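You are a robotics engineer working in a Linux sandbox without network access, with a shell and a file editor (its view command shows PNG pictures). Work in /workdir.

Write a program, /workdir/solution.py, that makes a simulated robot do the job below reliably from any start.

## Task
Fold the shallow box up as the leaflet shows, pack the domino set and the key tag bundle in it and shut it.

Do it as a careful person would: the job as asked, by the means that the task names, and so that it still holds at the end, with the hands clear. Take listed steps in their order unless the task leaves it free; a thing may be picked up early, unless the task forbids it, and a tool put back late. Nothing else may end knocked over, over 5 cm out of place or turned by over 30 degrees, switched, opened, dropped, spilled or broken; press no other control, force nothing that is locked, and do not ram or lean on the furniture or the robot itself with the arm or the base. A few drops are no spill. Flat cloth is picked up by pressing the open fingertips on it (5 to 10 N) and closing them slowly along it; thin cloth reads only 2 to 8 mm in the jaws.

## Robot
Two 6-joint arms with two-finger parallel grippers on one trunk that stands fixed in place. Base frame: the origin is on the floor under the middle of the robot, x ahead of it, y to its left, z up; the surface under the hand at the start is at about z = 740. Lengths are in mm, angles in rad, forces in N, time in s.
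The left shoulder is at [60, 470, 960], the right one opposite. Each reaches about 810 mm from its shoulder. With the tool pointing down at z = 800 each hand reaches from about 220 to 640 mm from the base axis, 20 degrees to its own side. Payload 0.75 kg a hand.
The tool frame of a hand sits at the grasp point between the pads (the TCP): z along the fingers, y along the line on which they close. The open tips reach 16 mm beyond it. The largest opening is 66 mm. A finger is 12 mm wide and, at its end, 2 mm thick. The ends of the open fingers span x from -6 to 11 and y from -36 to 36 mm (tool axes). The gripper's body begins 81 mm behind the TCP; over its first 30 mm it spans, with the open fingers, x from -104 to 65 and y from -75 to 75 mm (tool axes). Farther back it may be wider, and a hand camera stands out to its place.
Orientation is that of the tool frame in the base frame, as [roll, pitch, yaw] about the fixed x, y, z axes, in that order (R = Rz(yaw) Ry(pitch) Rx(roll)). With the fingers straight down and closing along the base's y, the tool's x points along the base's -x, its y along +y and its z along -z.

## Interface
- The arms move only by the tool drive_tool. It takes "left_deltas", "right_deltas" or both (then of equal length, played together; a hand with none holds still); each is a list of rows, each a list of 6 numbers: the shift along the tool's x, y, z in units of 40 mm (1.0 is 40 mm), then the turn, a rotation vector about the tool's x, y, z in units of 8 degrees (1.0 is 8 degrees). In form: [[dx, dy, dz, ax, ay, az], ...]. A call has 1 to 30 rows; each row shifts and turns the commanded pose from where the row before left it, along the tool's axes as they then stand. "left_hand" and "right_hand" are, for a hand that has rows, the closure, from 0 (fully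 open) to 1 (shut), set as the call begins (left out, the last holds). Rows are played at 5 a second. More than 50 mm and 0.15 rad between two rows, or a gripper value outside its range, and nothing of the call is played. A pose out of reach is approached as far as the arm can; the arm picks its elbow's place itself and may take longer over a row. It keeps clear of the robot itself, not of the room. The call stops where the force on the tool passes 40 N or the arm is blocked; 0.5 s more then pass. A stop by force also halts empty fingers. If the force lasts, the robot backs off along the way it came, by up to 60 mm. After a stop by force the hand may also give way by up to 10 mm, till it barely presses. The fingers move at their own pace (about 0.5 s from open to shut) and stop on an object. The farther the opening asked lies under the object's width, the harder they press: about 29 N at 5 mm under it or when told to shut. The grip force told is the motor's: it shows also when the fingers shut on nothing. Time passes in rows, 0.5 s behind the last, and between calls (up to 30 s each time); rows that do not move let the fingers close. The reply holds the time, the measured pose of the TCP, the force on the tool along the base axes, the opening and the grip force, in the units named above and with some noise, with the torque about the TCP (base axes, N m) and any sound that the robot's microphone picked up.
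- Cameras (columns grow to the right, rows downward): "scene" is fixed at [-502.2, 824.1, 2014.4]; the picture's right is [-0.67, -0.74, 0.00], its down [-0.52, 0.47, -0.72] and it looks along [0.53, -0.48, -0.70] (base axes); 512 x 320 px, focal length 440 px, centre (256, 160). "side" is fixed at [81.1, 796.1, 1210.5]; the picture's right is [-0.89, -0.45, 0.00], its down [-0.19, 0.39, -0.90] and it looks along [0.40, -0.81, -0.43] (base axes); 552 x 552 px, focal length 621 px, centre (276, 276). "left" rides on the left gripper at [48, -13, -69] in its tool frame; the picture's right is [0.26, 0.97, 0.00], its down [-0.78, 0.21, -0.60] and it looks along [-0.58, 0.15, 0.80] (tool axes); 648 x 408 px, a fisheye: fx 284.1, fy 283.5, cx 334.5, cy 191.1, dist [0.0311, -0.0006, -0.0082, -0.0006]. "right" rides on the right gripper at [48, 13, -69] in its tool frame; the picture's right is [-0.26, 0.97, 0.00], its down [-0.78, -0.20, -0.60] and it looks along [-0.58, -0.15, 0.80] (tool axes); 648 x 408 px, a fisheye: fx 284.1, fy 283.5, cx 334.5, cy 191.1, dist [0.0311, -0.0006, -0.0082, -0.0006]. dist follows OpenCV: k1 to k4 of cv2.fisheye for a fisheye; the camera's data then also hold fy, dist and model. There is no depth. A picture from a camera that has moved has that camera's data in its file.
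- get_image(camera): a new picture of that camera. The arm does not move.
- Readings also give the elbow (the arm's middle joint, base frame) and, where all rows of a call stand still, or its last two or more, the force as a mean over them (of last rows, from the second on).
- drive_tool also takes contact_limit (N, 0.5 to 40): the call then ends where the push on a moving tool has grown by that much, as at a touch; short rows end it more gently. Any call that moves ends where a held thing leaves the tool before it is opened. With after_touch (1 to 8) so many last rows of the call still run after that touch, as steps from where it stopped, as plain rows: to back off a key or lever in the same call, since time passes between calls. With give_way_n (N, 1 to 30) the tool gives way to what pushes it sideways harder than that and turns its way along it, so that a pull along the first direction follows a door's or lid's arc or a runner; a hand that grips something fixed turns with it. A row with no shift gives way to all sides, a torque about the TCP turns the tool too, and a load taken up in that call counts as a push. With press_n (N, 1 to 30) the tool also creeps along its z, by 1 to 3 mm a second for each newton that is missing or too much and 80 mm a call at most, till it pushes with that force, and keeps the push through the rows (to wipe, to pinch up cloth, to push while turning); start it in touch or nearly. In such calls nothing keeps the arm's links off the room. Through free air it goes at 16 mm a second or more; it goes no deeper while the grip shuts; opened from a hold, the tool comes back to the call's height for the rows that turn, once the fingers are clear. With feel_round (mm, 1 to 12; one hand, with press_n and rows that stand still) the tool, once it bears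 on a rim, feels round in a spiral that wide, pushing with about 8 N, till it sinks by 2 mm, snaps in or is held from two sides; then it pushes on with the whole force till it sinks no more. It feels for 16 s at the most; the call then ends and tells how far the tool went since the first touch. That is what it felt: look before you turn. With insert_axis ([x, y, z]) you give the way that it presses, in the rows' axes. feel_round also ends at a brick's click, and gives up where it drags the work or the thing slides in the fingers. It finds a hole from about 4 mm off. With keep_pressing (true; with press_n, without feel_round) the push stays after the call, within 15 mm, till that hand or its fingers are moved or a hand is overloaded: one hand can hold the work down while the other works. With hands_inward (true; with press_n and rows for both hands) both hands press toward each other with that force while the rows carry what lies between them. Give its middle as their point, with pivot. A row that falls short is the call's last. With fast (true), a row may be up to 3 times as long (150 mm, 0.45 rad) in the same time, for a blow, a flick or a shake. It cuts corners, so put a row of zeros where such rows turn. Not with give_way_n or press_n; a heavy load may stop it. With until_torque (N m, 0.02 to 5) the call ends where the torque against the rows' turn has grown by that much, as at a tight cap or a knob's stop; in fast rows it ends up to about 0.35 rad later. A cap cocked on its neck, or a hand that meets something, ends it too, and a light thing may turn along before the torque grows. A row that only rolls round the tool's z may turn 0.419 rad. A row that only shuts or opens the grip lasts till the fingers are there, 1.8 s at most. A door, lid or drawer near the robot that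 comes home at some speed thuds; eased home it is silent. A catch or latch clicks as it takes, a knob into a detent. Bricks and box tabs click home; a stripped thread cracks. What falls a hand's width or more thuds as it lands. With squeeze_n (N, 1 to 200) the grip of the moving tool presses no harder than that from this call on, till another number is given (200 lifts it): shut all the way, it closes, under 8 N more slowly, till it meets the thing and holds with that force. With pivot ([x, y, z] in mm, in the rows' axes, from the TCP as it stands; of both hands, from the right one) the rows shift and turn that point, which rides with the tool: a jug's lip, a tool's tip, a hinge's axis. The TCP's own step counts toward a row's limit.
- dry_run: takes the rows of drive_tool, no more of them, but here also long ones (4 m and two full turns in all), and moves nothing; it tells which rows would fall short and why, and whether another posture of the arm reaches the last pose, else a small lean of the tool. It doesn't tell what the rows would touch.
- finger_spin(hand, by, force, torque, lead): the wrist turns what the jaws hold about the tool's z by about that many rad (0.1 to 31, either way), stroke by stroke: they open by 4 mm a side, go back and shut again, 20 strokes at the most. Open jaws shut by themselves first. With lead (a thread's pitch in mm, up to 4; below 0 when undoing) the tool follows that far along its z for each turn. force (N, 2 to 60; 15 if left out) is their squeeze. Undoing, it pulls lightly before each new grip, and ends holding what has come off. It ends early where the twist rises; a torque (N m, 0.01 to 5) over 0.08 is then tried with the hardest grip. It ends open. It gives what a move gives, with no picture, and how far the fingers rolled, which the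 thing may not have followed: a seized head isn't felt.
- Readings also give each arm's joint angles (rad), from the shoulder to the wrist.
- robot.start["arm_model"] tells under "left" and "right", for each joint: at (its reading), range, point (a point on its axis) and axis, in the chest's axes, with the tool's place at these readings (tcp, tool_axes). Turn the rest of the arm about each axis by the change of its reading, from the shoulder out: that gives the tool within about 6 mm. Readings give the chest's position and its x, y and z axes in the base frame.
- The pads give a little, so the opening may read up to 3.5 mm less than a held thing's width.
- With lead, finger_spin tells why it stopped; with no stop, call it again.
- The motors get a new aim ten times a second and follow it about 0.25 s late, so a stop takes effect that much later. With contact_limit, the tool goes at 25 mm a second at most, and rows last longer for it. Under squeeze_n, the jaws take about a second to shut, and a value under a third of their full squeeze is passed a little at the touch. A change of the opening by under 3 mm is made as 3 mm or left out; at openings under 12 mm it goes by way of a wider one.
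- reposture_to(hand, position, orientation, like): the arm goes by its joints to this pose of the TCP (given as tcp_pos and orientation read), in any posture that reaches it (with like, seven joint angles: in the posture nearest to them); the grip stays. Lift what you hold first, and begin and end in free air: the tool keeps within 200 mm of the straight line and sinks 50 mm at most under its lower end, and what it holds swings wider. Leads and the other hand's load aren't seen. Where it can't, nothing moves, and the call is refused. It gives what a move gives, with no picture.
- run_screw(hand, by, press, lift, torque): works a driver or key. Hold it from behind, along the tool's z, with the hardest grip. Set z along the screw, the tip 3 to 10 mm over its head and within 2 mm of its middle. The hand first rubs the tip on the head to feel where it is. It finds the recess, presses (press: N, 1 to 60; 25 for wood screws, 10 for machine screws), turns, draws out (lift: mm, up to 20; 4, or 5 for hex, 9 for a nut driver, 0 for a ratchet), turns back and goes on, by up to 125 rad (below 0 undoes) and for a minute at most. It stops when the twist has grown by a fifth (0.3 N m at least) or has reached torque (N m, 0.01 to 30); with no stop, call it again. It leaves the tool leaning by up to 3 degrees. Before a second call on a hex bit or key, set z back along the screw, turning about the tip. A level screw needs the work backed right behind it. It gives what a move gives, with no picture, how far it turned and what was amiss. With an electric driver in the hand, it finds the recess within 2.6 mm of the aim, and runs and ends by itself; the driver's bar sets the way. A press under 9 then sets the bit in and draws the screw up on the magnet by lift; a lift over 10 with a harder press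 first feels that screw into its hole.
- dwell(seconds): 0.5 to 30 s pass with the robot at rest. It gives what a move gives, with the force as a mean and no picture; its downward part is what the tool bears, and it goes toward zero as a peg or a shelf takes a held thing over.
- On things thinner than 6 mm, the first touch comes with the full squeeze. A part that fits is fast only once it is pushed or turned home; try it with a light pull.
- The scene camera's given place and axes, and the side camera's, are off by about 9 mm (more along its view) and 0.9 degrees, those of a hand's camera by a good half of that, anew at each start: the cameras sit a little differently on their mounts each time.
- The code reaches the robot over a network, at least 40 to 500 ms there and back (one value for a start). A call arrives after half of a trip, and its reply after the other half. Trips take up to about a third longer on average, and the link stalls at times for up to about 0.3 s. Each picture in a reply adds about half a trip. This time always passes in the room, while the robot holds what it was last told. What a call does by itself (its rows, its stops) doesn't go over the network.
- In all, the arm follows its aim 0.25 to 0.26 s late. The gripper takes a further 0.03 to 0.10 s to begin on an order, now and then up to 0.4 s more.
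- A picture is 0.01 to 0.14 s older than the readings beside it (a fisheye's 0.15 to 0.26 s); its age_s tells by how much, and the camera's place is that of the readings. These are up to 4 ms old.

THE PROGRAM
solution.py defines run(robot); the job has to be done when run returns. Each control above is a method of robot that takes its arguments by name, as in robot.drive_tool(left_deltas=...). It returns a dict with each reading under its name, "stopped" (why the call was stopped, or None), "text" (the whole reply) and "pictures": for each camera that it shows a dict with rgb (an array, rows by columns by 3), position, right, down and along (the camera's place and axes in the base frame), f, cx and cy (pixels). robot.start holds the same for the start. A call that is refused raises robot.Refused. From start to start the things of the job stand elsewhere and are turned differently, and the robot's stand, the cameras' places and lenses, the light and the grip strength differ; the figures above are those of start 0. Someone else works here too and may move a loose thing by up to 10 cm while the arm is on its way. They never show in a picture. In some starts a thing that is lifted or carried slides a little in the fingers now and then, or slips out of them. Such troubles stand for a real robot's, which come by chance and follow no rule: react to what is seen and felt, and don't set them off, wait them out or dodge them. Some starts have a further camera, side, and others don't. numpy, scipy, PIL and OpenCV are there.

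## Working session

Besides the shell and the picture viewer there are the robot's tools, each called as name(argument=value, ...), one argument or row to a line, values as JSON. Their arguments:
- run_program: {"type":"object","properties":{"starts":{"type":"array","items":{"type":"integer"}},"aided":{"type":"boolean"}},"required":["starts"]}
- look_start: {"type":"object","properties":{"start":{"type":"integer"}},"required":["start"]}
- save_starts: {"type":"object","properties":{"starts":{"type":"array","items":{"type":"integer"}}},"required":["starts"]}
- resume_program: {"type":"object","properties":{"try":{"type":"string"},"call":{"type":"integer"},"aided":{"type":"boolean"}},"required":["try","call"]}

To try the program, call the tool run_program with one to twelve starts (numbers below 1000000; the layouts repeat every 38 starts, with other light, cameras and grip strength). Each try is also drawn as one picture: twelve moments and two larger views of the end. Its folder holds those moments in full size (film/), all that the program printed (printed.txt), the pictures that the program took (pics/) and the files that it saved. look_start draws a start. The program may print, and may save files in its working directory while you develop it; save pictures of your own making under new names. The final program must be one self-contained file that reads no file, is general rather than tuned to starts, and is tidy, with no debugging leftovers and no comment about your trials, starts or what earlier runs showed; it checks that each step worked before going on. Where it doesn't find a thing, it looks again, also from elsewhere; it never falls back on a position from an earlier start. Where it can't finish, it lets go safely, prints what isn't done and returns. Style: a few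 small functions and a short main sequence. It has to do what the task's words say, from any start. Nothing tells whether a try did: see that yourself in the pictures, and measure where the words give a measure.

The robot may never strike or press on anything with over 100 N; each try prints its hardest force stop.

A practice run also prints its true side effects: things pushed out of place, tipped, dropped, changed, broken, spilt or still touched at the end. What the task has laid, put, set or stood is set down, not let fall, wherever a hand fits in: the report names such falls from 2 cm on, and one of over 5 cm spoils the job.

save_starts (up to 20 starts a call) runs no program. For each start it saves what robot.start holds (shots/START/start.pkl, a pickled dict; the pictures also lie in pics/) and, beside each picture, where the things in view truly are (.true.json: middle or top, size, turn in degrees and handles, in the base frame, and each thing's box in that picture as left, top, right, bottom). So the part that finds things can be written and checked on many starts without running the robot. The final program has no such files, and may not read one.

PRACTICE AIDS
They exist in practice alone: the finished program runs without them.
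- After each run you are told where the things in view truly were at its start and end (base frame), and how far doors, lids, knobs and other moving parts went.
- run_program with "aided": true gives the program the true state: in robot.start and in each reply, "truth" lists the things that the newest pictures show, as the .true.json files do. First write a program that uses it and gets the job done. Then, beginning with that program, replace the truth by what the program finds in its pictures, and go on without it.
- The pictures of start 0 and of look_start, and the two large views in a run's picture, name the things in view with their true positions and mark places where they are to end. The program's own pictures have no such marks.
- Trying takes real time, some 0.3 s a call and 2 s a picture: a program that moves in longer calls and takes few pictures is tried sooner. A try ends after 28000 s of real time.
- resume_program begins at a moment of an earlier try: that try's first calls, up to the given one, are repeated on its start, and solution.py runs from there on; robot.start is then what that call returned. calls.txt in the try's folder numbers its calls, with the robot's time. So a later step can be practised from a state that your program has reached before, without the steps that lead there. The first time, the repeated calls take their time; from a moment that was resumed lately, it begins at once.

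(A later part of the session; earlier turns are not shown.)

```bash
cd /workdir && cat src/vision.py src/look.py
```

```text
# ---------------------------------------------------------------- the box

CARD = 3.0
THINGS = {'domino set': (110, 45, 26), 'key tag bundle': (100, 40, 25)}
Panel = namedtuple('Panel', 'parent crease outward corners')


def blank():
    """The panels of the flat blank, parents first. Paired ones carry the sign of their u."""
    def whole(*half):
        return [*half, *((-u, v) for u, v in reversed(half))]
    panels = {
        'base': Panel(None, (0, 0), V, whole((76.5, -81.6), (76.5, 81.6))),
        'front': Panel('base', (0, -81.6), -V, whole((77.7, -131.5), (77.7, -81.6))),
        'top': Panel('front', (0, -131.5), -V, whole((73.7, -138.4), (73.7, -131.5))),
        'inner': Panel('top', (0, -138.4), -V, whole((25, -185.5), (28, -188.7), (55, -188.7), (58, -185.5),
                                                     (70.5, -185.5), (73.5, -138.4))),
        'back': Panel('base', (0, 81.6), V, whole((75.5, 81.6), (75.5, 131.8))),
        'lid': Panel('back', (0, 131.8), V, whole((72, 131.8), (72, 284.6))),
        'flap': Panel('lid', (0, 284.6), V, whole((67.5, 284.6), (54, 325)))}
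    for s in (1, -1):
        def half(*corners):
            return [(s * u, v) for u, v in corners][::s]
        panels['side', s] = Panel('base', (76.5 * s, 0), s * U, half(
            (76.5, -78.2), (126.3, -78.2), (126.3, 78.2), (76.5, 78.2)))
        panels['front ear', s] = Panel(('side', s), (0, -78.2), -V, half(
            (79, -137.3), (114, -137.3), (124.5, -117), (124.5, -78.2), (79, -78.2)))
        panels['back ear', s] = Panel(('side', s), (0, 78.2), V, half(
            (79, 78.2), (124.5, 78.2), (124.5, 116), (115, 135.6), (79, 135.6)))
        panels['wing', s] = Panel('lid', (72 * s, 0), s * U, half(
            (72, 138.5), (80, 141), (88, 146), (94, 152), (104, 167), (113.3, 183), (113.3, 261), (72, 277)))
    return panels


def rim(corners):
    """Points along an outline on the card's two faces, and the outward direction at each."""
    points, normals = [], []
    for a, b in zip(np.array(corners, float), np.roll(corners, -1, 0)):
        length = np.linalg.norm(b - a)
        for d in np.arange(2.5, length - 2, 4):
            points.append([[*a + (b - a) * d / length, z] for z in (0, CARD)])
            normals.append([(b - a)[1] / length, (a - b)[0] / length, 0])
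    return np.array(points), np.array(normals)


PANELS = blank()
RIMS = {name: rim(panel.corners) for name, panel in PANELS.items()}


class Box(Frame):
    """Where the box lies and how far each of its creases is folded."""

    def __init__(self, *pose):
        super().__init__(*pose)
        self.angles = dict.fromkeys(PANELS, 0.0)

    def placements(self):
        placed = {None: (self.axes, self.world(np.zeros(3)))}
        for name, panel in PANELS.items():
            (R, t), crease = placed[panel.parent], vec(*panel.crease, CARD / 2)
            fold = R @ turn((panel.outward[1], -panel.outward[0], 0), self.angles[name])
            placed[name] = fold, t + (R - fold) @ crease
        return [(name, *placed[name]) for name in PANELS]

    def edges(self):
        """Points on the panels' edges, with the directions outward and along the edge."""
        parts = [(RIMS[name][0] @ R.T + t, RIMS[name][1] @ R.T, np.cross(Z, RIMS[name][1]) @ R.T)
                 for name, R, t in self.placements()]
        return [np.concatenate(part) for part in zip(*parts)]

    def silhouette(self, eye, grid):
        """The part of the table that the box hides from an eye."""
        mask = np.zeros(grid.shape, np.uint8)
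        for name, R, t in self.placements():
            corners = np.array([(u, v, z) for u, v in PANELS[name].corners for z in (0, CARD)]) @ R.T + t
            cv2.fillConvexPoly(mask, cv2.convexHull(np.int32(grid.pixels(corners, eye) * 16)), 1, shift=4)
        return mask


# ---------------------------------------------------------------- seeing

class Grid:
    """A map of the table: rows along x, columns along y."""

    def __init__(self, centre, half, cell):
        self.corner, self.cell = np.subtract(centre[:2], half), cell
        self.shape = tuple(int(2 * h / cell) + 1 for h in half)

    def points(self, height=0):
        xy = np.moveaxis(np.indices(self.shape), 0, -1) * self.cell + self.corner
        return np.dstack([xy, np.full(self.shape, TABLE + height)])

    def pixels(self, points, eye):
        """Column and row of the places that lie behind the points, seen from the eye."""
        scale = (eye[2] - TABLE) / np.maximum(eye[2] - points[..., 2:], 10)
        return ((eye[:2] + (points[..., :2] - eye[:2]) * scale - self.corner) / self.cell)[..., ::-1]


ROOM = Grid((500, 0), (340, 700), 4)


class View:
    """A hand camera's picture. Its pixels are sorted by their colour relative to the blue table's."""

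    def __init__(self, arm, joints, picture):
        self.arm, self.joints, self.lens = arm, joints, picture
        rgb = cv2.GaussianBlur(picture['rgb'].astype(np.float32), (0, 0), 0.8) + 4
        log = np.log(rgb)
        colour = np.dstack([log[..., 0] - log[..., 1], log[..., 1] - log[..., 2], log.max(2)])
        blue = (log[..., 2] - log[..., 0] > 0.2) & (rgb.max(2) > 70)
        if blue.sum() < 2000:
            raise Failed('the table is not in view')
        red, yellow, light = np.moveaxis(colour - np.median(colour[blue], 0), 2, 0)
        self.table = (red + yellow < 0.3) & (light > -0.9)
        self.card = (red + yellow > 0.74) & (red < 0.8) & (light > -1.0)
        self.colours = {'domino set': (yellow > 0.57) & (red < 0.6) & (light > -0.6),
                        'key tag bundle': (red > 0.9) & (light > -0.8)}
        self.warmth = rgb[..., 0] - rgb[..., 2]

    @classmethod
    def take(cls, arm):
        arm.rig.wait(0.5)
        return cls(arm, arm.joints, arm.rig.robot.get_image(camera=arm.name)['pictures'][arm.name])

    @property
    def camera(self):
        return self.arm.camera(self.joints)

    def sample(self, image, points, camera=None):
        """What an image of this view holds at an array of points in the room."""
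        (eye, axes), lens = camera or self.camera, self.lens
        x, y, z = np.moveaxis((points - eye) @ axes, -1, 0)
        r = np.hypot(x, y) + 1e-9
        angle = np.minimum(np.arctan2(r, z), 1.4)
        scale = angle * np.polyval([*lens['dist'][::-1], 1], angle ** 2) / r
        return cv2.remap(np.float32(image), np.float32(lens['f'] * x * scale + lens['cx']),
                         np.float32(lens['fy'] * y * scale + lens['cy']), cv2.INTER_LINEAR)

    def table_outline(self, grid):
        solid = cv2.erode(np.uint8(self.sample(self.table, grid.points()) > 0.9), np.ones((3, 3)), iterations=2)
        return cv2.fillConvexPoly(solid, cv2.convexHull(cv2.findNonZero(solid)), 1) if solid.any() else solid

    def evidence(self, grid):
        """A map with 1 where card shows within the table's outline, -1 where the table shows, else 0."""
        table, card = (self.sample(image, grid.points()) for image in (self.table, self.card))
        return card * (self.table_outline(grid) | self.arm.rig.over_table(grid.points())) - table

    def search(self, box, shift, swing, step=4):
        """Put the box where its silhouette agrees best with the picture, within a shift and swing of its place."""
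        evidence, found = cv2.copyMakeBorder(self.evidence(ROOM), 85, 85, 85, 85, cv2.BORDER_CONSTANT), []
        near = np.uint8(np.linalg.norm(ROOM.points()[..., :2] - box.pose[:2], axis=2) < shift)
        for box.pose[2] in box.pose[2] + np.arange(-swing, swing + 1, step):
            shape = box.silhouette(self.camera[0], Grid(box.pose, (340, 340), ROOM.cell))
            _, score, _, at = cv2.minMaxLoc(cv2.matchTemplate(evidence, np.float32(shape), cv2.TM_CCORR), near)
            found.append((score, *ROOM.corner + vec(*at[::-1]) * ROOM.cell, box.pose[2]))
        box.pose = vec(*max(found)[1:])

    def scan(self, box, name, before):
        """Set a crease back from its expected angle towards its former one, if that agrees better with the picture."""
        grid, expected, scores = Grid(box.pose, (260, 380), 2), box.angles[name], {}
        evidence = self.evidence(grid)
        for angle in np.linspace(before, expected, 12):
            box.angles[name] = angle
            scores[angle] = (box.silhouette(self.camera[0], grid) * evidence).sum() - 0.6 * abs(angle - expected)
        box.angles[name] = max(scores, key=scores.get)

    def fit(self, box, changed):
        """Fit the box's place and angles to its outline. Tells whether they agree."""
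        names = [name for name in PANELS if name in changed or box.angles[name]]

        def residuals(x):
            box.pose = x[:3]
            box.angles.update(zip(names, x[3:]))
            return misses(box.edges()[0][index], planes, camera)
        x = prior = np.r_[box.pose, [box.angles[name] for name in names]]
        camera, spread = self.camera, np.r_[30, 30, 10, [12 if name in changed else 1.5 for name in names]]
        for reach in (14, 8, 4, 3):
            index, planes, share = self.match(box, reach)
            x = robust_fit(residuals, x, spread, reach / 4, prior)
            residuals(x)
        return share > 0.75 and len(planes) > 50

    def find(self, name, floor=0):
        """The place of a thing to be packed, its u along its length, or None; and whether all of it shows."""
        (length, width, height), grid = THINGS[name], Grid((500, 0), (280, 680), 2)
        levels = (height,) if name == 'key tag bundle' else (2, height)
        mask = np.all([self.sample(self.colours[name], grid.points(floor + z)) > 0.5 for z in levels], 0)
        mask = cv2.morphologyEx(np.uint8(mask), cv2.MORPH_CLOSE, np.ones((5, 5))) * self.table_outline(grid)
        mask = cv2.morphologyEx(mask, cv2.MORPH_OPEN, np.ones((7, 7)))
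        points = grid.points()[..., :2]
        middle = points.reshape(-1, 2)[cv2.GaussianBlur(np.float32(mask), (0, 0), 15).argmax()]
        points = points[(mask > 0) & (np.linalg.norm(points - middle, axis=2) < 90)]
        if len(points) < 120:
            return None, False
        centre, sides, yaw = cv2.minAreaRect(np.float32(points))
        whole = abs(max(sides) + 2 - length) < 8 and abs(min(sides) + 2 - width) < 10
        return Frame(*centre, (yaw + 90 * (sides[0] > sides[1])) % 180 - 90), whole

    def match(self, box, reach, camera=None):
        """Find the box's outline against the table, up to reach mm from where it should be.

        Gives the edge points found, the plane of sight that each lies in (camera axes) and the share found."""
        eye, axes = camera or self.camera
        points, outward, along = box.edges()
        normals = unit(np.cross(points[:, 0] - eye, along))
        normals *= np.sign((normals * outward).sum(1, keepdims=True))
        face = ((points[:, 1] - points[:, 0]) * normals).sum(1) > 0
        points, grid = points[np.arange(len(face)), face * 1], Grid(box.pose, (400, 400), 1)
        column, row = np.clip(np.rint(grid.pixels(points + 3 * normals, eye)), 0, 800).astype(int).T
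        index = np.flatnonzero(box.silhouette(eye, grid)[row, column] == 0)
        steps = np.arange(-reach - 3, reach + 3.1, 0.5)
        lines = points[index, None] + normals[index, None] * steps[:, None]
        card, table, warmth = (self.sample(image, lines, (eye, axes)) for image in (self.card, self.table, self.warmth))
        drop = (warmth[:, 4:-8] - warmth[:, 8:-4]) * (card[:, :-12] > 0.5) * (table[:, 12:] > 0.5)
        seen = drop.max(1) > 4
        wrong = (table.min(1) > 0.5) | (card.min(1) > 0.5) & self.arm.rig.over_table(lines[:, -1])
        rays = lines[np.arange(len(index)), drop.argmax(1) + 6] - eye
        planes = unit(np.cross(rays, along[index])) * 200 / np.linalg.norm(rays, axis=1, keepdims=True)
        return (index[seen], face[index][seen] * 1), planes[seen] @ axes, seen.sum() / max((seen | wrong).sum(), 1)


def misses(points, planes, camera):
    """How far points lie off their planes of sight, as if seen from 200 mm."""
    return ((points - camera[0]) @ camera[1] * planes).sum(1)


def robust_fit(residuals, x, spread, scale, prior=None):
    """Gauss-Newton with Cauchy weights; x is drawn towards the prior by its spread."""
    prior = x if prior is None else prior
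    for _ in range(4):
        r = residuals(x)
        J = np.array([residuals(x + d) - r for d in np.eye(len(x)) * 0.01]).T * 100
        weighted = J.T * 0.1 / (1 + (r / scale) ** 2)
        x = x - np.linalg.solve(weighted @ J + np.diag(spread ** -2.0), weighted @ r + (x - prior) / spread ** 2)
    return x


def align(view, box):
    """Match the flat blank in a view whose camera is not calibrated yet."""
    box, x = Box(*box.pose), np.zeros(6)
    view.search(box, 70, 12)
    points, (eye, axes) = box.edges()[0], view.camera

    def camera(x):
        return eye + x[:3], turn(x[3:]) @ axes
    for reach in (20, 12, 8, 5, 3, 3):
        index, planes, share = view.match(box, reach, camera(x))
        x = robust_fit(lambda x: misses(points[index], planes, camera(x)), x, vec(30, 30, 10, 5, 5, 5), reach / 4, 0 * x)
    return (view, index, planes) if share > 0.8 and len(planes) > 80 else None


def calibrate(rig, box, matches):
    """Fit both arms' errors and the blank's place to all matches. Gives each view's typical miss."""
    def residuals(x):
        box.pose, rig.front.errors, rig.back.errors = x[:3], x[3:18], x[18:]
        points = box.edges()[0]
        return [misses(points[index], planes, view.camera) for view, index, planes in matches]
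    x = prior = np.r_[box.pose, np.zeros(30)]
    spread = np.r_[50, 50, 10, ([1, 1, 1, 2, 2, 3] + [4] * 3 + [0.5] * 3 + [1.5] * 3) * 2]
    for scale in (20, 5, 1.5):
        x = robust_fit(lambda x: np.concatenate(residuals(x)), x, spread, scale, prior)
    return np.array([np.median(abs(r)) for r in residuals(x)])


# ---------------------------------------------------------------- finding things

WORLD, GRASP = Frame(), tool(0, 10)


def rest(arm):
    """Take a hand out of the way, high over its own end of the table."""
    arm.rise(120)
    arm.jump(WORLD.way((310, 400 * arm.side, 250), tool(), tip()))


def vantage(arm, target, R, distance):
    """The hand's place from which its camera sees a point clear of the fingers."""
    return Way(target - R @ (distance * vec(-0.3, 0.1 * arm.side, 0.95)), R, arm.mount[0], np.zeros(3))


def look_from(arm, way):
    arm.jump(way)
    return View.take(arm)


def find_blank(rig):
    """Find the blank roughly, and mirror the world if its lid lies on the right."""
    for arm in rig.arms:
        arm.go(grip=0, squeeze=200)
        rest(arm)
    for side, y in ((0, -40), (1, 40), (0, -200), (1, 200)):
        arm, box = rig.arms[side], Box(450, 0, 0)
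        view = look_from(arm, WORLD.way((290, y, 290), tool(), tip()))
        rest(arm)
        view.search(box, 400, 180)
        if align(view, box):
            if abs(box.pose[2]) > 90:
                rig.face(-rig.mirror[1])
                box.pose = vec(box.pose[0], -box.pose[1], (-box.pose[2]) % 360 - 180)
            return box
    raise Failed('the blank was not found')


def survey(rig):
    """Calibrate both arms and their cameras on the flat blank, and map the table."""
    postures = ((0, 0, 0), (0, 35, -90), (-80, 0, 0), (-80, 35, 90), (0, 35, 90), (40, 40, 20), (90, 35, 0),
                (90, 0, 0), (90, 25, 180), (165, 20, 0))
    for distance in (250, 280, 230):
        box, matches, rig.views = find_blank(rig), [], []
        for arm in rig.arms:
            s, target = -arm.side, box.world((0, 70 + 160 * arm.side, 0))
            target[0] = np.clip(target[0], 400, 440)
            ways = [vantage(arm, target, tool(s * yaw, tilt, s * towards), distance) for yaw, tilt, towards in postures]
            views = [look_from(arm, way) for way in ways if arm.reaches(way)]
            matches += filter(None, (align(view, box) for view in views))
            rest(arm)
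            rig.views += [*views, View.take(arm)]
        if matches:
            calibrate(rig, box, matches)
            matches = [(view, *match[:2]) for view in rig.views if len((match := view.match(box, 6))[1]) > 30]
        if all(sum(view.arm is arm for view, _, _ in matches) >= 6 for arm in rig.arms):
            if calibrate(rig, box, matches).max() < 1.2:
                rig.edge = ROOM.points()[(table_map(rig).sum(1) > 60).argmax(), 0, 0]
                for arm in rig.arms:
                    arm.resync()
                return box
    raise Failed('the cameras could not be calibrated on the blank')


def table_map(rig):
    return np.any([view.sample(view.table, ROOM.points()) > 0.9 for view in rig.views], 0)


def locate(arm, box, expect={}):
    """Measure where the box lies and how far the creases in `expect` have been folded."""
    pose, before = box.pose, dict(box.angles)
    v = -50 if arm is arm.rig.front else 235
    for u, shift, z in ((-60, 0, 140), (-70, 40, 220), (-30, -30, 180)):
        arm.hover(Frame(*pose).way((u, v + shift * arm.side, 0), tool(), tip()), OPEN, z)
        view = View.take(arm)
        for moved in (False, True):
            box.pose, box.angles = pose.copy(), {**before, **expect}
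            if moved:
                view.search(box, 130, 40)
            for name in expect:
                view.scan(box, name, before[name])
            if view.fit(box, expect):
                return
    box.pose, box.angles = pose, before
    raise Failed('the box was not found as expected')


def arm_for(rig, place):
    return rig.arms[int(place.pose[1] > 0)]


def grasp_tool(arm, place):
    """The hand's orientation for taking a thing across its width, leaning outward if the thing lies far off."""
    heading = np.degrees(np.arctan2(*(place.world(0 * Z) - arm.shoulder)[1::-1])) - place.pose[2]
    choices = [turn(turn(Z, heading) @ -V, tilt) @ GRASP for tilt in range(0, 41, 4)]
    return next((R for R in choices if all(arm.reaches(place.way(z * Z, R, tip())) for z in (12, 110))), choices[-1])


def look_down(arm, place, height):
    """Look at a place between the open fingers."""
    way = place.way((22 - 0.39 * height) * U, grasp_tool(arm, place), tip())
    arm.hover(way, OPEN, height)
    return View.take(arm)


def find_thing(rig, name):
    """Look for a thing where it was last seen, then all over the table. The hand ends up over it."""
    spots = [Frame(x, y * side) for x, y in ((460, 380), (600, 330), (580, 500), (430, 180)) for side in (-1, 1)]
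    for place in filter(None, [rig.things.get(name), *spots]):
        for height in (230, 110, 110, 150, 110)[place not in spots:]:
            arm, last = arm_for(rig, place), place
            place, whole = look_down(arm, place, height).find(name)
            if not place or arm_for(rig, place) is not arm:
                break
            if whole and height < 200 and np.linalg.norm((place.pose - last.pose)[:2]) < 25:
                rig.things[name] = place
                return place
        rest(arm)
    raise Failed(f'the {name} was not found')
```

```bash
cd /workdir && cat tools/nlib.py tools/trace.py tools/locs.py tools/span.py; cat runs/061_start16/out.txt | cut -c1-170
```

```text
# offline access to the new program and its logs
import pickle, numpy as np, cv2, sys
src=''.join(open(f'/workdir/src/{n}.py').read() for n in ('core','vision','look','skills','main'))
exec(compile(src,'prog','exec'))
np.set_printoptions(suppress=True, linewidth=220, precision=2)
def dbg(*a,**k): pass
class FakeRobot:
    class Refused(Exception): pass
    def __init__(s,start): s.start=start
def load(run):
    d=pickle.load(open(f'/workdir/runs/{run}/log.pkl','rb')); rig=Rig(FakeRobot(d['start'])); rig.face(d['mirror'][1]); return d,rig
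def views(d,rig):
    out=[]; last=d['start']
    for e in d['log']:
        if e['f']!='get_image': last=e['r']; continue
        if e['cam'] in('left','right'):
            arm=[a for a in rig.arms if a.name==e['cam']][0]
            v=View(arm,np.delete(last[arm.name+'_joint angles'],2),e['pic']); v.n=e['n']; v.e=e; out.append(v)
    return out
def project(v,P,camera=None):
    (eye,axes),lens=camera or v.camera,v.lens
    x,y,z=np.moveaxis((P-eye)@axes,-1,0); r=np.hypot(x,y)+1e-9; a=np.minimum(np.arctan2(r,z),1.4); s=a*np.polyval([*lens['dist'][::-1],1],a**2)/r
    return np.stack([lens['f']*x*s+lens['cx'],lens['fy']*y*s+lens['cy']],-1)
def draw(v,box=None,camera=None,text=''):
    im=np.ascontiguousarray(v.lens['rgb'][...,::-1]).copy()
    if box is not None:
        for p in project(v,box.edges()[0][:,1],camera): cv2.circle(im,(int(p[0]*8),int(p[1]*8)),6,(0,0,255),-1,cv2.LINE_AA,3)
    cv2.putText(im,f'{v.n} {text}',(5,22),0,.7,(255,255,255),2); return im
def sheet(ims,path,cols=3,scale=1):
    ims=[cv2.resize(i,(int(648*scale),int(408*scale))) for i in ims]
    while len(ims)%cols: ims.append(ims[0]*0)
    cv2.imwrite(path,np.vstack([np.hstack(ims[i:i+cols]) for i in range(0,len(ims),cols)]))
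# tools/trace.py run a b : readings of both hands in the box frame
exec(open('/workdir/tools/nlib.py').read())
d,rig=load(sys.argv[1]); I=lambda v:str(np.round(v).astype(int).tolist()).replace(' ','')
for e in d['log']:
    if int(sys.argv[2])<=e['n']<=int(sys.argv[3]) and e['f']!='get_image':
        rig.reading=e['r']; box=Box(*e['box'][0]); o=f"{e['n']} {e['f'][:5]}"
        for a in rig.arms:
            s=e['arms'][a.name]; a.errors=s['errors']; a.at=s['at']
            if len(sys.argv)>4 and a.name[0]!=sys.argv[4]: continue
            o+=f" | {a.name[0]}{I(box.local(a.where()))} e{I((a.where()-s['goal'][0]-s['goal'][1]@a.at)@box.axes)} F{I(a.force@box.axes)} ff{I(s['push']@box.axes)} w{a.width:.1f} g{e['r'][a.name+'_grip_force']:.0f}"
        print(o)
# tools/locs.py run n1 n2 ... : the hand pictures with the box model as it was after the next call
exec(open('/workdir/tools/nlib.py').read())
d,rig=load(sys.argv[1]); vs={v.n:v for v in views(d,rig)}; ims=[]
for n in map(int,sys.argv[2:]):
    e=[e for e in d['log'] if e['n']==n][0]
    if n not in vs: ims.append(cv2.putText(cv2.resize(np.ascontiguousarray(e['pic']['rgb'][...,::-1]),(648,408)),str(n),(5,22),0,.7,(255,255,255),2)); continue
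    v=vs[n]; v.arm.errors=v.e['arms'][v.arm.name]['errors']; nx=[e for e in d['log'] if e['n']>n][0]
    box=Box(*nx['box'][0]); box.angles=nx['box'][1]; ims.append(draw(v,box))
sheet(ims,'/workdir/v/a.png',3,.85)
exec(open('/workdir/tools/offline.py').read().split("if __name__")[0])
def check(arm,q,jump=False):
    arm.q=q
    if not jump and (606-np.linalg.norm(np.subtract(*arm.chain(q)[2][[3,0]]))<5 or min((q-LOWEST).min(),(HIGHEST-q).min())<.035): raise Failed('margin')
def note(k,d,lim,x=''):
    if 'cmdjoint' in k and d<.015: raise Failed('cmd')
def locate(*a,**k): pass
def span(name,fn,x,ys):
    ok=[]
    for y in ys:
        rig=Rig(FakeRobot(start)); rig.edge=x-96
        for a in rig.arms: a.q=a.joints; a.w=0
        try: [rest(a) for a in rig.arms]; fn(rig,Box(x,y,0)); ok.append(y)
        except Failed: pass
    return f'{name} {ok[0]}..{ok[-1]}' if ok else name+' none'
ops={'priseF':break_front_creases,'holdL':lambda r,b:hold_down(r.back,b,0,64,-90),'side':lambda r,b:sweep(r.front,b,Hinge(76.5,-58,U,49.8),0,163,0),'ear':lambda r,b:twist_ear(r.front,b,1),
 'priseL':break_lid_creases,'holdR':lambda r,b:hold_down(r.front,b,-15,155,80),'wing':lambda r,b:sweep(r.back,b,Hinge(72,245,U,41.3),0,163,0),'bear':lambda r,b:push_ear(r.back,b,1),'clamp':lambda r,b:clamp_front(r.front,b),
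 'packR':lambda r,b:(r.front.hover(b.way((0,-24,0),tool(),tip()),0),put_down(r.front,Frame(*b.world(-24*V)[:2]),tool(),3)),'packL':lambda r,b:(r.back.hover(b.way((0,34,0),tool(),tip()),0),put_down(r.back,Frame(*b.world(34*V)[:2]),tool(),3))}
for x in (402,435,450): print(x,*[span(n,f,x,range(-220,60,10)) for n,f in ops.items()],sep=' | ')
cal 14 of 18 miss 0.21 0.4 [491.9 -26.8 9.5] [1.4 0.6 -0.3 -4.5 1.6 -0.8] [-0.3 -0.2 0.2 2 1.3 0.9]
cal 20 of 18 miss 0.25 0.44 [492.5 -26.5 9.4] [1.3 0.3 -0 -4.4 1.4 -0.9] [-0.4 -0.4 0.3 2 1.2 0.7]
edge 352.0 flip 1.0
== clear_table 68
77 domino set [687.8 -352.8 -56.3] [1 1 1 1 1 1]  
83 grasp r[142,-353,14] e[2,1,2] F[0,1,8] w46  
87 down r[-117,-395,15] e[2,0,4] F[-3,1,12] w46  
105 key tag bundle [607.2 321.7 -61.8] [0 1 0 1 1 1]  
111 grasp l[168,326,10] e[-2,1,-2] F[-2,1,0] w40  
115 down l[22,459,10] e[-1,2,-1] F[-1,0,1] w40  
== place_blank 119
123 at [492.6 -26.4 9.5] | d[0.1 0.1 0.1] 
130 dragged r[-81,-142,4] e[-3,5,1] F[0,2,10] w66  
137 at [441.8 -123.5 2.9] | d[0.3 -0 -0.5] 
144 dragged r[-9,-56,4] e[-4,5,1] F[0,2,5] w66  
151 at [435.4 -136.8 2.2] | d[-0.1 0.7 -0.2] 
== break_front_creases 151
163 prise 5 3.8 -11.0 F9  
169 at [431.5 -137.5 1.2] s+=-0 | d[-1 -0 -0.2] 
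181 prise 5 4.6 -9.0 F11  
187 at [430 -136.9 0.2] s+=1 | d[0.4 0.6 -0.2] 
199 prise 5 3.4 -11.4 F10  
205 at [426.6 -138.2 -0.4] s+=1 | d[-1 -0.7 0.1] 
212 prise 0 3.0 -3.4 F15  LS47
226 at [426.6 -138.2 -0.4] s-=0 | d[-28 113.3 93.1] LS19
FAILED 226 the box was not found as expected
227 failed r[-30,-21,184] e[0,-1,4] F[-2,-2,-1] w66 l[-120,537,251] e[0,0,1] F[0,0,0] w46  
real 200
```

```bash
cd /workdir && python tools/locs.py 061_start16 212 218 227 163 169 205 && python tools/trace.py 061_start16 151 226 r
```

```text
152 repos | r[70,-57,97] e[1,1,7] F[-4,-2,-1] ff[0,0,0] w65.6 g0
153 drive | r[69,-57,96] e[1,1,6] F[-4,-1,0] ff[0,0,0] w65.6 g0
154 drive | r[70,-58,15] e[1,0,3] F[0,1,1] ff[0,0,0] w65.6 g0
155 drive | r[67,-60,2] e[-1,-2,-3] F[-4,0,22] ff[0,0,-22] w64.0 g0
156 drive | r[67,-61,1] e[-2,-3,-4] F[2,3,12] ff[0,0,-22] w65.6 g0
157 drive | r[67,-60,1] e[-2,-2,-3] F[2,1,11] ff[0,0,-22] w65.2 g0
158 drive | r[66,-61,0] e[-2,-3,-4] F[2,1,12] ff[0,0,-22] w65.2 g0
159 drive | r[67,-60,1] e[-2,-2,-3] F[1,1,12] ff[0,0,-22] w65.2 g0
160 drive | r[67,-60,0] e[-2,-2,-3] F[4,2,14] ff[0,0,-22] w65.6 g0
161 drive | r[72,-60,0] e[0,-2,-3] F[5,3,10] ff[0,0,-22] w53.6 g6
162 drive | r[65,-60,-4] e[-6,0,-7] F[4,4,9] ff[0,0,-22] w38.8 g0
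164 drive | r[73,-59,69] e[1,1,-4] F[0,1,-1] ff[0,0,0] w65.6 g0
165 drive | r[73,-60,106] e[1,0,-4] F[1,0,-2] ff[0,0,0] w65.6 g0
166 repos | r[-58,-51,137] e[2,-1,-3] F[2,1,0] ff[0,0,0] w65.6 g0
167 drive | r[-59,-51,136] e[1,-1,-4] F[3,2,-1] ff[0,0,0] w65.6 g0
168 dwell | r[-59,-51,136] e[1,-1,-4] F[2,2,-2] ff[0,0,0] w65.6 g0
170 repos | r[69,-57,97] e[0,1,7] F[-4,-2,0] ff[0,0,0] w65.6 g0
171 drive | r[69,-57,97] e[0,1,7] F[-4,-2,0] ff[0,0,0] w65.6 g0
172 drive | r[69,-59,14] e[0,-1,2] F[0,0,1] ff[0,0,0] w65.6 g0
173 drive | r[68,-60,2] e[0,-2,-3] F[-3,0,21] ff[0,0,-22] w64.4 g0
174 drive | r[69,-61,2] e[0,-3,-3] F[0,0,12] ff[0,0,-22] w64.8 g0
175 drive | r[68,-61,1] e[0,-3,-3] F[1,1,13] ff[0,0,-22] w64.8 g0
176 drive | r[68,-61,1] e[0,-3,-3] F[0,1,12] ff[0,0,-22] w65.2 g0
177 drive | r[68,-60,1] e[0,-2,-3] F[0,0,13] ff[0,0,-22] w64.8 g0
178 drive | r[69,-61,0] e[0,-3,-3] F[4,3,13] ff[0,0,-22] w65.6 g0
179 drive | r[73,-60,1] e[2,-2,-2] F[3,1,11] ff[0,0,-22] w54.4 g8
180 drive | r[66,-61,-4] e[-6,-1,-7] F[4,2,11] ff[0,0,-22] w40.8 g0
182 drive | r[72,-60,70] e[-1,0,-3] F[0,0,-1] ff[0,0,0] w65.6 g0
183 drive | r[72,-62,109] e[0,-1,-1] F[1,-1,-1] ff[0,0,0] w65.6 g0
184 repos | r[-58,-51,136] e[2,-1,-4] F[3,2,-1] ff[0,0,0] w65.6 g0
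185 drive | r[-59,-50,137] e[1,0,-3] F[2,2,-2] ff[0,0,0] w65.6 g0
186 dwell | r[-59,-50,137] e[1,0,-3] F[3,2,-1] ff[0,0,0] w65.6 g0
188 repos | r[69,-57,96] e[1,1,6] F[-3,-2,0] ff[0,0,0] w65.6 g0
189 drive | r[69,-57,96] e[1,1,6] F[-3,-3,0] ff[0,0,0] w65.6 g0
190 drive | r[67,-58,17] e[-1,0,5] F[1,0,1] ff[0,0,0] w65.6 g0
191 drive | r[65,-60,2] e[-3,-2,-3] F[-6,-1,20] ff[0,0,-22] w64.0 g0
192 drive | r[65,-60,2] e[-4,-2,-3] F[-2,0,14] ff[0,0,-22] w64.4 g0
193 drive | r[65,-60,2] e[-4,-2,-2] F[-3,-1,13] ff[0,0,-22] w64.0 g0
194 drive | r[65,-60,1] e[-4,-2,-3] F[-2,-1,13] ff[0,0,-22] w64.4 g0
195 drive | r[65,-60,1] e[-4,-2,-3] F[-3,-1,14] ff[0,0,-22] w64.0 g0
196 drive | r[66,-61,1] e[-2,-3,-2] F[0,2,15] ff[0,0,-22] w66.0 g1
197 drive | r[72,-60,1] e[1,-2,-2] F[4,2,9] ff[0,0,-22] w53.2 g7
198 drive | r[64,-61,-4] e[-8,-2,-7] F[3,3,10] ff[0,0,-22] w38.4 g0
200 drive | r[74,-59,71] e[2,1,-2] F[1,1,-2] ff[0,0,0] w65.6 g0
201 drive | r[73,-60,107] e[1,0,-3] F[0,0,-1] ff[0,0,0] w65.6 g0
202 repos | r[-58,-50,137] e[2,0,-3] F[2,2,0] ff[0,0,0] w65.6 g0
203 drive | r[-59,-50,136] e[1,0,-4] F[3,2,0] ff[0,0,0] w65.6 g0
204 dwell | r[-59,-50,136] e[1,0,-4] F[1,1,-1] ff[0,0,0] w65.6 g0
206 repos | r[-67,-59,87] e[1,-1,-3] F[1,3,-1] ff[0,0,0] w65.6 g0
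207 drive | r[-68,-59,87] e[1,-1,-3] F[1,1,0] ff[0,0,0] w65.6 g0
208 drive | r[-69,-59,12] e[-1,-1,0] F[0,1,1] ff[0,0,0] w65.6 g0
209 drive | r[-72,-62,1] e[-3,-4,-4] F[1,1,24] ff[0,0,-22] w66.0 g1
210 drive | r[-75,-62,1] e[-3,-4,-2] F[-7,-6,28] ff[0,0,-22] w52.8 g6
211 drive | r[-77,-63,0] e[-3,-1,-3] F[-1,4,15] ff[0,0,-22] w46.4 g10
213 drive | r[-72,-60,74] e[2,2,1] F[0,1,-2] ff[0,0,0] w65.6 g0
214 drive | r[-74,-61,111] e[0,0,1] F[0,1,-2] ff[0,0,0] w65.6 g0
215 repos | r[-62,-50,143] e[-2,0,3] F[-1,-1,-1] ff[0,0,0] w65.6 g0
216 drive | r[-62,-50,143] e[-2,0,3] F[-1,-2,0] ff[0,0,0] w65.6 g0
217 dwell | r[-62,-49,143] e[-2,1,3] F[-3,-1,0] ff[0,0,0] w65.6 g0
219 repos | r[-26,79,213] e[1,1,-7] F[2,0,-2] ff[0,0,0] w65.6 g0
220 drive | r[-26,79,215] e[1,1,-5] F[2,1,-1] ff[0,0,0] w65.6 g0
221 dwell | r[-27,79,215] e[0,1,-5] F[2,0,-2] ff[0,0,0] w65.6 g0
223 repos | r[50,100,184] e[-2,-1,4] F[-3,0,-1] ff[0,0,0] w65.6 g0
224 drive | r[51,100,184] e[-1,-1,4] F[-3,0,-1] ff[0,0,0] w65.6 g0
225 dwell | r[51,100,184] e[-1,-1,4] F[-3,0,-1] ff[0,0,0] w65.6 g0
```

View /workdir/v/a.png

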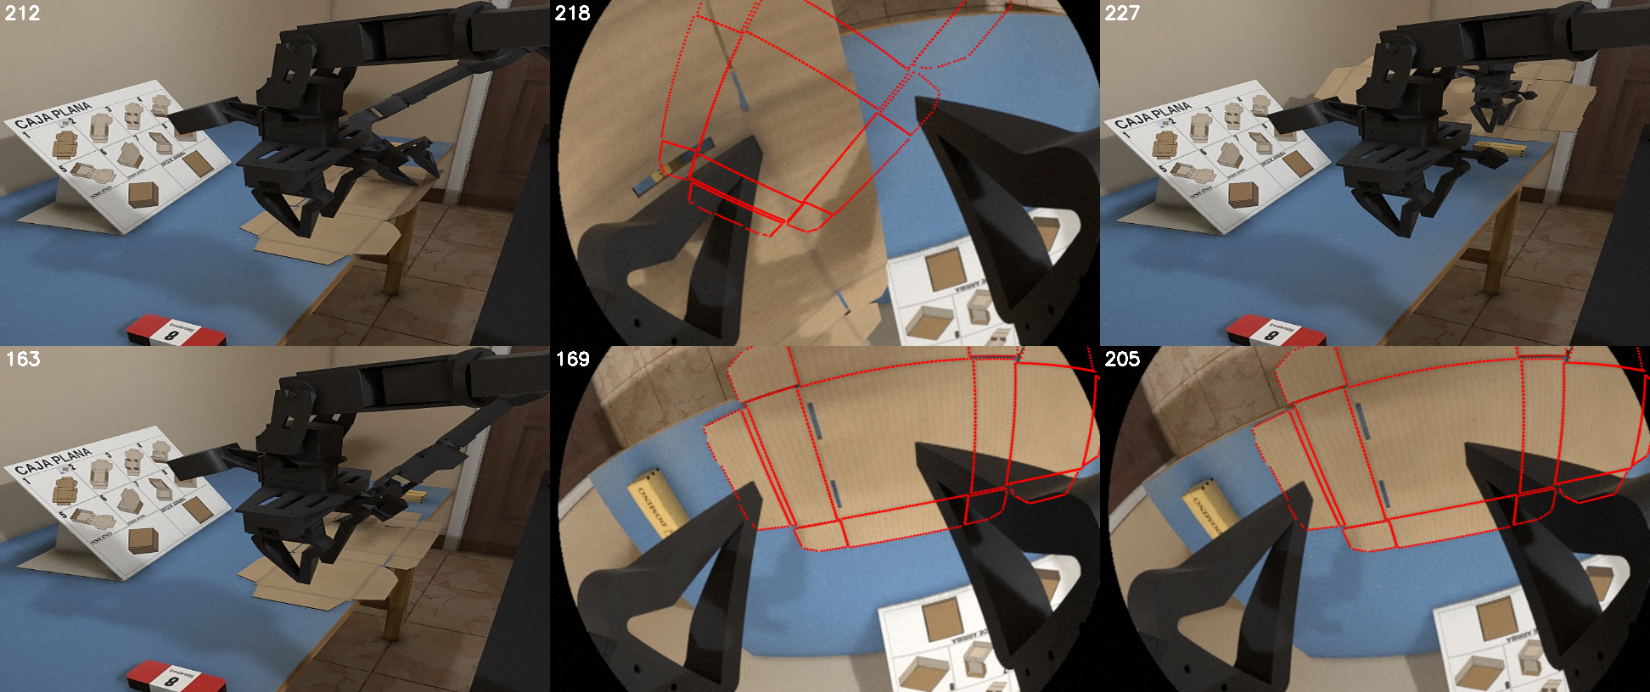

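```bash
cd /workdir && ls runs | tail -12; cat runs/060_start0/out.txt | cut -c1-150; sed -n '/break_front/,$p' runs/061_start1/out.txt | cut -c1-150; cat tools/offline.py
```

```text
056_start0
057_start0
058_start0
058_start12
058_start16
058_start30
059_start0
060_start0
061_start1
061_start12
061_start16
061_start7
== break_front_creases 123
133 prise 3 6.4 -11.6 F16  RS2
139 at [414.7 -105.5 2.4] s+=3 | d[0.6 0.9 -0.6] 
150 prise 4 4.0 -11.6 F18  RS10
156 at [414.4 -104.5 1.5] s+=12 | d[0.3 1.9 -0.5] 
166 prise 3 4.5 -3.6 F18  RS54
172 at [413.7 -105.2 -0.6] s+=25 | d[0.7 0.2 -0.5] RS23
185 prise 6 6.4 -10.5 F18  LS5
191 at [412.7 -103.6 -0.6] s-=8 | d[1.6 0.7 -0.6] 
203 prise 5 6.4 -3.3 F23  LS51
209 at [416.4 -103.6 -1.9] s-=22 | d[0.3 0.7 0.1] LS22
220 prise 4 7.8 -4.3 F20  IW14
226 at [417.6 -102.5 -1.7] inner=15 | d[1.5 0.8 -0.7] 
== raise_sides 226
236 swept r[35,-56,20] e[3,2,3] F[5,2,19] w0  RBE-79 RFE-79 RS161
242 at [416.2 -102.4 -1.9] s+=96 fe+=-47 be+=-45 | d[1.1 0.9 0.1] RBE-45 RS96
246 STOP in row 28 (right hand): the force on the tool passed its limit
FAILED 246 stopped in row 28 (right hand): the force on the tool passed its limit at 40 N (the readings are from after the stop); the commanded pose i
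247 failed r[-35,-59,23] e[-3,-1,7] F[0,0,4] w0 l[1,65,3] e[-1,1,0] F[-1,1,4] w0  LBE-59 LFE-59 LS154 RFE-45
real 273
# kinematic dry run of the steps: reach, joint limits, plate, hands, sink of jumps
exec(open('/workdir/tools/nlib.py').read())
from scipy.spatial import cKDTree
_n=np.linspace(0,1,7); _G=np.array([(a,b,c) for a in _n for b in _n for c in _n if (a in(0,1))+(b in(0,1))+(c in(0,1))>=1])
def _box(*r): r=np.array(r,float); return r[:,0]+_G*(r[:,1]-r[:,0])
def hull(arm,w):
    f=_G[:,2:]; fin=_box((-6,11),(0,2),(16,16))*f+(1-f)*_box((-22,23),(0,33),(-64,-64)); fin=np.r_[fin,_box((-20,20),(0,33),(-83,-64))[::3]]+[0,w/2,0]
    return dict(fin=np.r_[fin,fin*[1,-1,1]],rail=np.r_[_box((-20,16),(-75,0),(-100,-81)),_box((-20,16),(0,75),(-100,-81))],d405=_box((-107,-30),(-21,21),(-123,-95)),fish=_box((25,63),vec(-10,10)-13*arm.side,(-90,-62)),motor=_box((-25,30),(-28,28),(-215,-100)))
def body(arm,q):
    t,R,o,_=arm.chain(q); P={k:t+v@R.T for k,v in hull(arm,arm.w).items()}
    P['arm']=np.concatenate([np.linspace(o[2],o[3],25)+d*25 for d in np.r_[np.eye(3),-np.eye(3)]]); return P
WORST={}; TAG=['']; LOW=[]
def note(k,d,lim,x=''):
    import inspect
    if d<lim:
        fn=[f.function for f in inspect.stack() if f.filename=='prog' and f.function not in('go','jump','command','<listcomp>','rise','hover','look_from')][0]
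        k=(TAG[0],fn,k)
        if d<WORST.get(k,(1e9,))[0]: WORST[k]=(round(float(d),2 if abs(d)<1 else 0),x)
def check(arm,q,jump=False):
    o=[a for a in arm.rig.arms if a is not arm][0]; P=body(arm,q); Q=body(o,o.q); h=arm.name[0]; arm.q=q
    note(h+' reach',606-np.linalg.norm(np.subtract(*arm.chain(q)[2][[3,0]])),8); note(h+' joint',min((q-LOWEST).min(),(HIGHEST-q).min()),.07,q.round(1))
    if not jump: note(h+' wrist',abs(q[4]),.2)
    for k,X in P.items():
        note(h+' plate',np.maximum(X[:,0]-182,X[:,2]-834).min(),10,k); note(h+' leaflet',(arm.rig.edge+360+.4*(X[:,2]-740)-X[:,0]).min(),0,k)
        if k!='fin': note(h+' table',X[:,2].min()-743,8,k)
        elif jump: note(h+' sink',X[:,2].min()-740,70)
    if np.linalg.norm(P['rail'][0]-Q['rail'][0])<450:
        for k,X in P.items():
            T=cKDTree(X)
            for k2,Y in Q.items(): note('hands',T.query(Y,distance_upper_bound=30)[0].min(),15,k+'-'+k2)
_cmd,_jump,_go=Arm.command,Arm.jump,Arm.go
def command(s,point,R,push):
    r=_cmd(s,point,R,push); s.k=getattr(s,'k',0)+1; q=s.solve(point-R@s.at,R)
    if s.k%2: check(s,q)
    qc=s.aim+s.sag(q)+s.slack*FRICTION; note(s.name[0]+' cmdjoint',min((qc-LOWEST).min(),(HIGHEST-qc).min()),.05,qc.round(1)); note(s.name[0]+' cmdreach',qc[2]-ELBOW_BEND,.2)
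    s.q=q; return r
def jump(s,way):
    q0=s.q; _jump(s,way); q1=s.aim
    for f in np.linspace(0,1,9): check(s,q0+f*(q1-q0),True)
def go(s,*w,grip=None,**k):
    if grip is not None: s.w=max(grip,0)
    CALLS[0]+=1; _go(s,*w,grip=grip,**k)
CALLS=[0]
Arm.command,Arm.jump,Arm.go=command,jump,go; Arm.play=lambda s,*a:None
Arm.joints=property(lambda s:s.q if hasattr(s,'q') else np.delete(s.rig.reading[s.name+'_joint angles'],2)); Arm.width=property(lambda s:s.w or 43); Arm.torque=property(lambda s:np.zeros(3)); Arm.force=property(lambda s:-Z)
Rig.call=lambda s,*a,**k:None
class View:
    take=staticmethod(lambda arm:View())
    fit=lambda *a,**k:True; scan=search=lambda *a,**k:None
    def find(s,name,*a): return THERE[name],True
start=pickle.load(open('/workdir/shots/0/start.pkl','rb'))
def trial(edge,pose,things,steps=None,off=(0,0,0)):
    global THERE
    WORST.clear(); rig=Rig(FakeRobot(start)); rig.edge=edge; THERE={n:Frame(*p) for n,p in zip(THINGS,things)}; rig.things=dict(THERE)
    for a in rig.arms: a.q=a.joints; a.w=0
    TAG[0]='x'; [rest(a) for a in rig.arms]; WORST.clear(); box=Box(*pose)
    for st in steps or STEPS[1:]:
        TAG[0]=st.__name__
        try: st(rig,box)
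        except Failed as e: print('FAILED',st.__name__,e)
        if st is place_blank: box.pose=box.pose+off
    print('edge',edge,off,'calls',CALLS[0]); CALLS[0]=0
    for k,v in WORST.items(): print('  ',*k,*v)
if __name__=='__main__':
    for edge,off in ((296,(-5,0,0)),(310,(5,10,3)),(258,(5,-10,-3)),(355,(0,0,0)),(362,(5,10,3))): trial(edge,(450,0,10),((440,-440,0),(440,430,0)),off=off)cat: runs/060_start0/out.txt: No such file or directory
```

```bash
cd /workdir && sed -n '/raise_sides/,$p' runs/060_start0/printed.txt | cut -c1-150 | head -80
```

```text
== raise_sides 196
206 swept r[23,-61,3] e[-9,-3,-13] F[1,0,8] w0  RS9
211 at [403.9 -87.2 -3.2] s+=86 fe+=-45 be+=49 | d[1.2 -0.9 0.7] 
217 swept r[-41,-54,20] e[-9,4,3] F[-9,-6,25] w0  LBE-32 LFE-21 LS144
222 at [409.5 -82.2 1.2] s-=134 fe-=-16 be-=-35 | d[-0.3 -0.9 0.1] LBE-16 LFE-8 LS85
== fold_front_ears 222
227 ear r[89,-111,23] e[-1,0,0] F[0,0,0] w0  
230 twisted r[60,-45,23] e[1,2,1] F[-1,-2,1] w0  
236 at [409.4 -82.3 1.2] s+=87 fe+=3 | d[-0.4 -1 0.1] 
241 ear r[-90,-110,22] e[0,1,-1] F[0,0,7] w2  LFE-24 LS89
244 twisted r[-57,-48,23] e[3,-2,1] F[1,1,-4] w2  LFE147
250 at [409.9 -81.4 1.5] s-=137 fe-=87 | d[0.1 -0.1 0.4] LFE87 LS86
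== fold_front 250
257 wall up r[-2,-59,85] e[-2,2,1] F[-3,-5,1] w20  FW91 IW31 LFE90 WT12
264 rolled r[-1,-61,46] e[-1,4,1] F[-1,1,5] w20  IW36 LS91 WT90
268 at [410.3 -83.5 1.5] front=55 top=52 inner=16 | d[0.5 -2.3 0.3] FW52 IW22 LFE87 LS86 WT48
277 STOP stopped in row 4 (right hand): the held thing left the tool; the commanded pose is now the measured 
281 deep r[-5,-82,4] e[-5,1,-1] F[-4,-3,10] w32  FW90 IW54 LFE90 LS90 WT98
283 pinched r[-5,-76,3] e[-5,3,-2] F[-4,-1,-1] w8  IW109 WT71
288 tucked  IW102 WT77
292 heard: click, click
295 pressed r[2,-77,53] e[2,0,3] F[1,0,28] w0  IW90 WT89
300 at [411.8 -80.1 2.5] front=90 | d[0 0.1 0.3] 
== shift_box 300
306 at [411.7 -80.5 2.5] | d[-0 -0.2 0.4] 
== break_lid_creases 306
318 prise 5 -0.7 -11.3  RLW5
323 at [412.4 -80.5 3] w+=5 | d[0.7 -0.2 0.8] 
330 prise 0 6.2 -2.2  LLW50
335 at [413.5 -82.4 2.8] w-=17 | d[0.7 -0.1 0.6] LLW21
347 prise 5 6.5 -1.6  LF46
352 at [415.5 -84 2.7] flap=18 | d[0.7 0.3 0.5] LF19
== raise_wings_and_flap 352
362 swept l[27,246,4] e[-9,1,-10] F[0,-1,14] w0  
367 at [419.9 -81.4 5] w+=100 | d[1.2 0.8 0.9] 
373 swept l[-36,250,7] e[0,5,-7] F[-4,4,15] w0  LLW172
378 at [416.8 -83.8 3.7] w-=137 | d[0 0.4 0.5] LLW103
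384 swept l[-1,275,31] e[-1,-1,-1] F[0,3,2] w0  LF111
389 at [417.6 -85.3 3.5] flap=64 | d[0.8 -1 0.4] LF65
== fold_back_ears 389
400 at [403.3 -20.5 0.3] | d[0.5 -1.3 0.1] IW92
406 pushed l[72,53,55] e[14,7,6] F[0,1,0] w0  
414 pushed l[-63,41,52] e[-5,-4,3] F[1,3,4] w0  LBE172
419 at [401.2 -20.8 0.3] be+=-4 be-=103 | d[-1.5 -0.6 0.1] LBE103
== pack_things 421
434 grasp r[37,-414,11] e[0,-1,-1] F[-1,0,3] w44  
438 down r[-1,-23,16] e[-1,1,2] F[0,1,1] w44  
452 grasp l[40,449,11] e[0,-1,-1] F[0,0,5] w40  
456 down l[-1,32,17] e[-1,-2,3] F[0,-1,0] w40  
== shut_lid 460
463 at [402.8 -21.4 0.3] | d[0 -1.1 0.2] 
475 lifted l[1,208,169] e[1,0,1] F[-2,1,0] w2  LF69 lid13
480 60 l[0,169,151] e[0,-1,0] F[-1,1,0] w0  LF65 lid11
487 65 l[-3,20,83] e[-3,-3,3] F[0,-1,3] w0 r[3,-86,31] e[3,0,1] F[-1,-2,0] w0  BW91 lid66
490 cup r[-1,-85,95] e[-1,1,1] F[1,1,2] w58 l[-2,21,81] e[-2,-2,1] F[0,0,1] w0  lid68
494 push -0.7 r[5,-67,75] e[5,-6,0] F[-3,-6,2] w58 l[-1,82,33] e[-1,-2,1] F[0,4,1] w0  BW87 LBE96 LF109 lid76
496 in r[5,-69,55] e[5,-6,-2] F[4,0,-1] w58 l[-1,81,34] e[-1,-3,2] F[-1,3,1] w0  LBE89 lid84
499 free r[-1,-37,74] e[-1,3,0] F[2,4,-1] w58 l[1,84,32] e[1,0,0] F[-1,1,1] w0  LF92
501 press 1 r[0,-41,54] e[0,2,1] F[0,2,2] w58  LF87 lid92
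503 press 2 r[0,-43,51] e[0,0,-2] F[1,1,2] w58  lid94
510 end  LF85
ALL DONE
real 679
```

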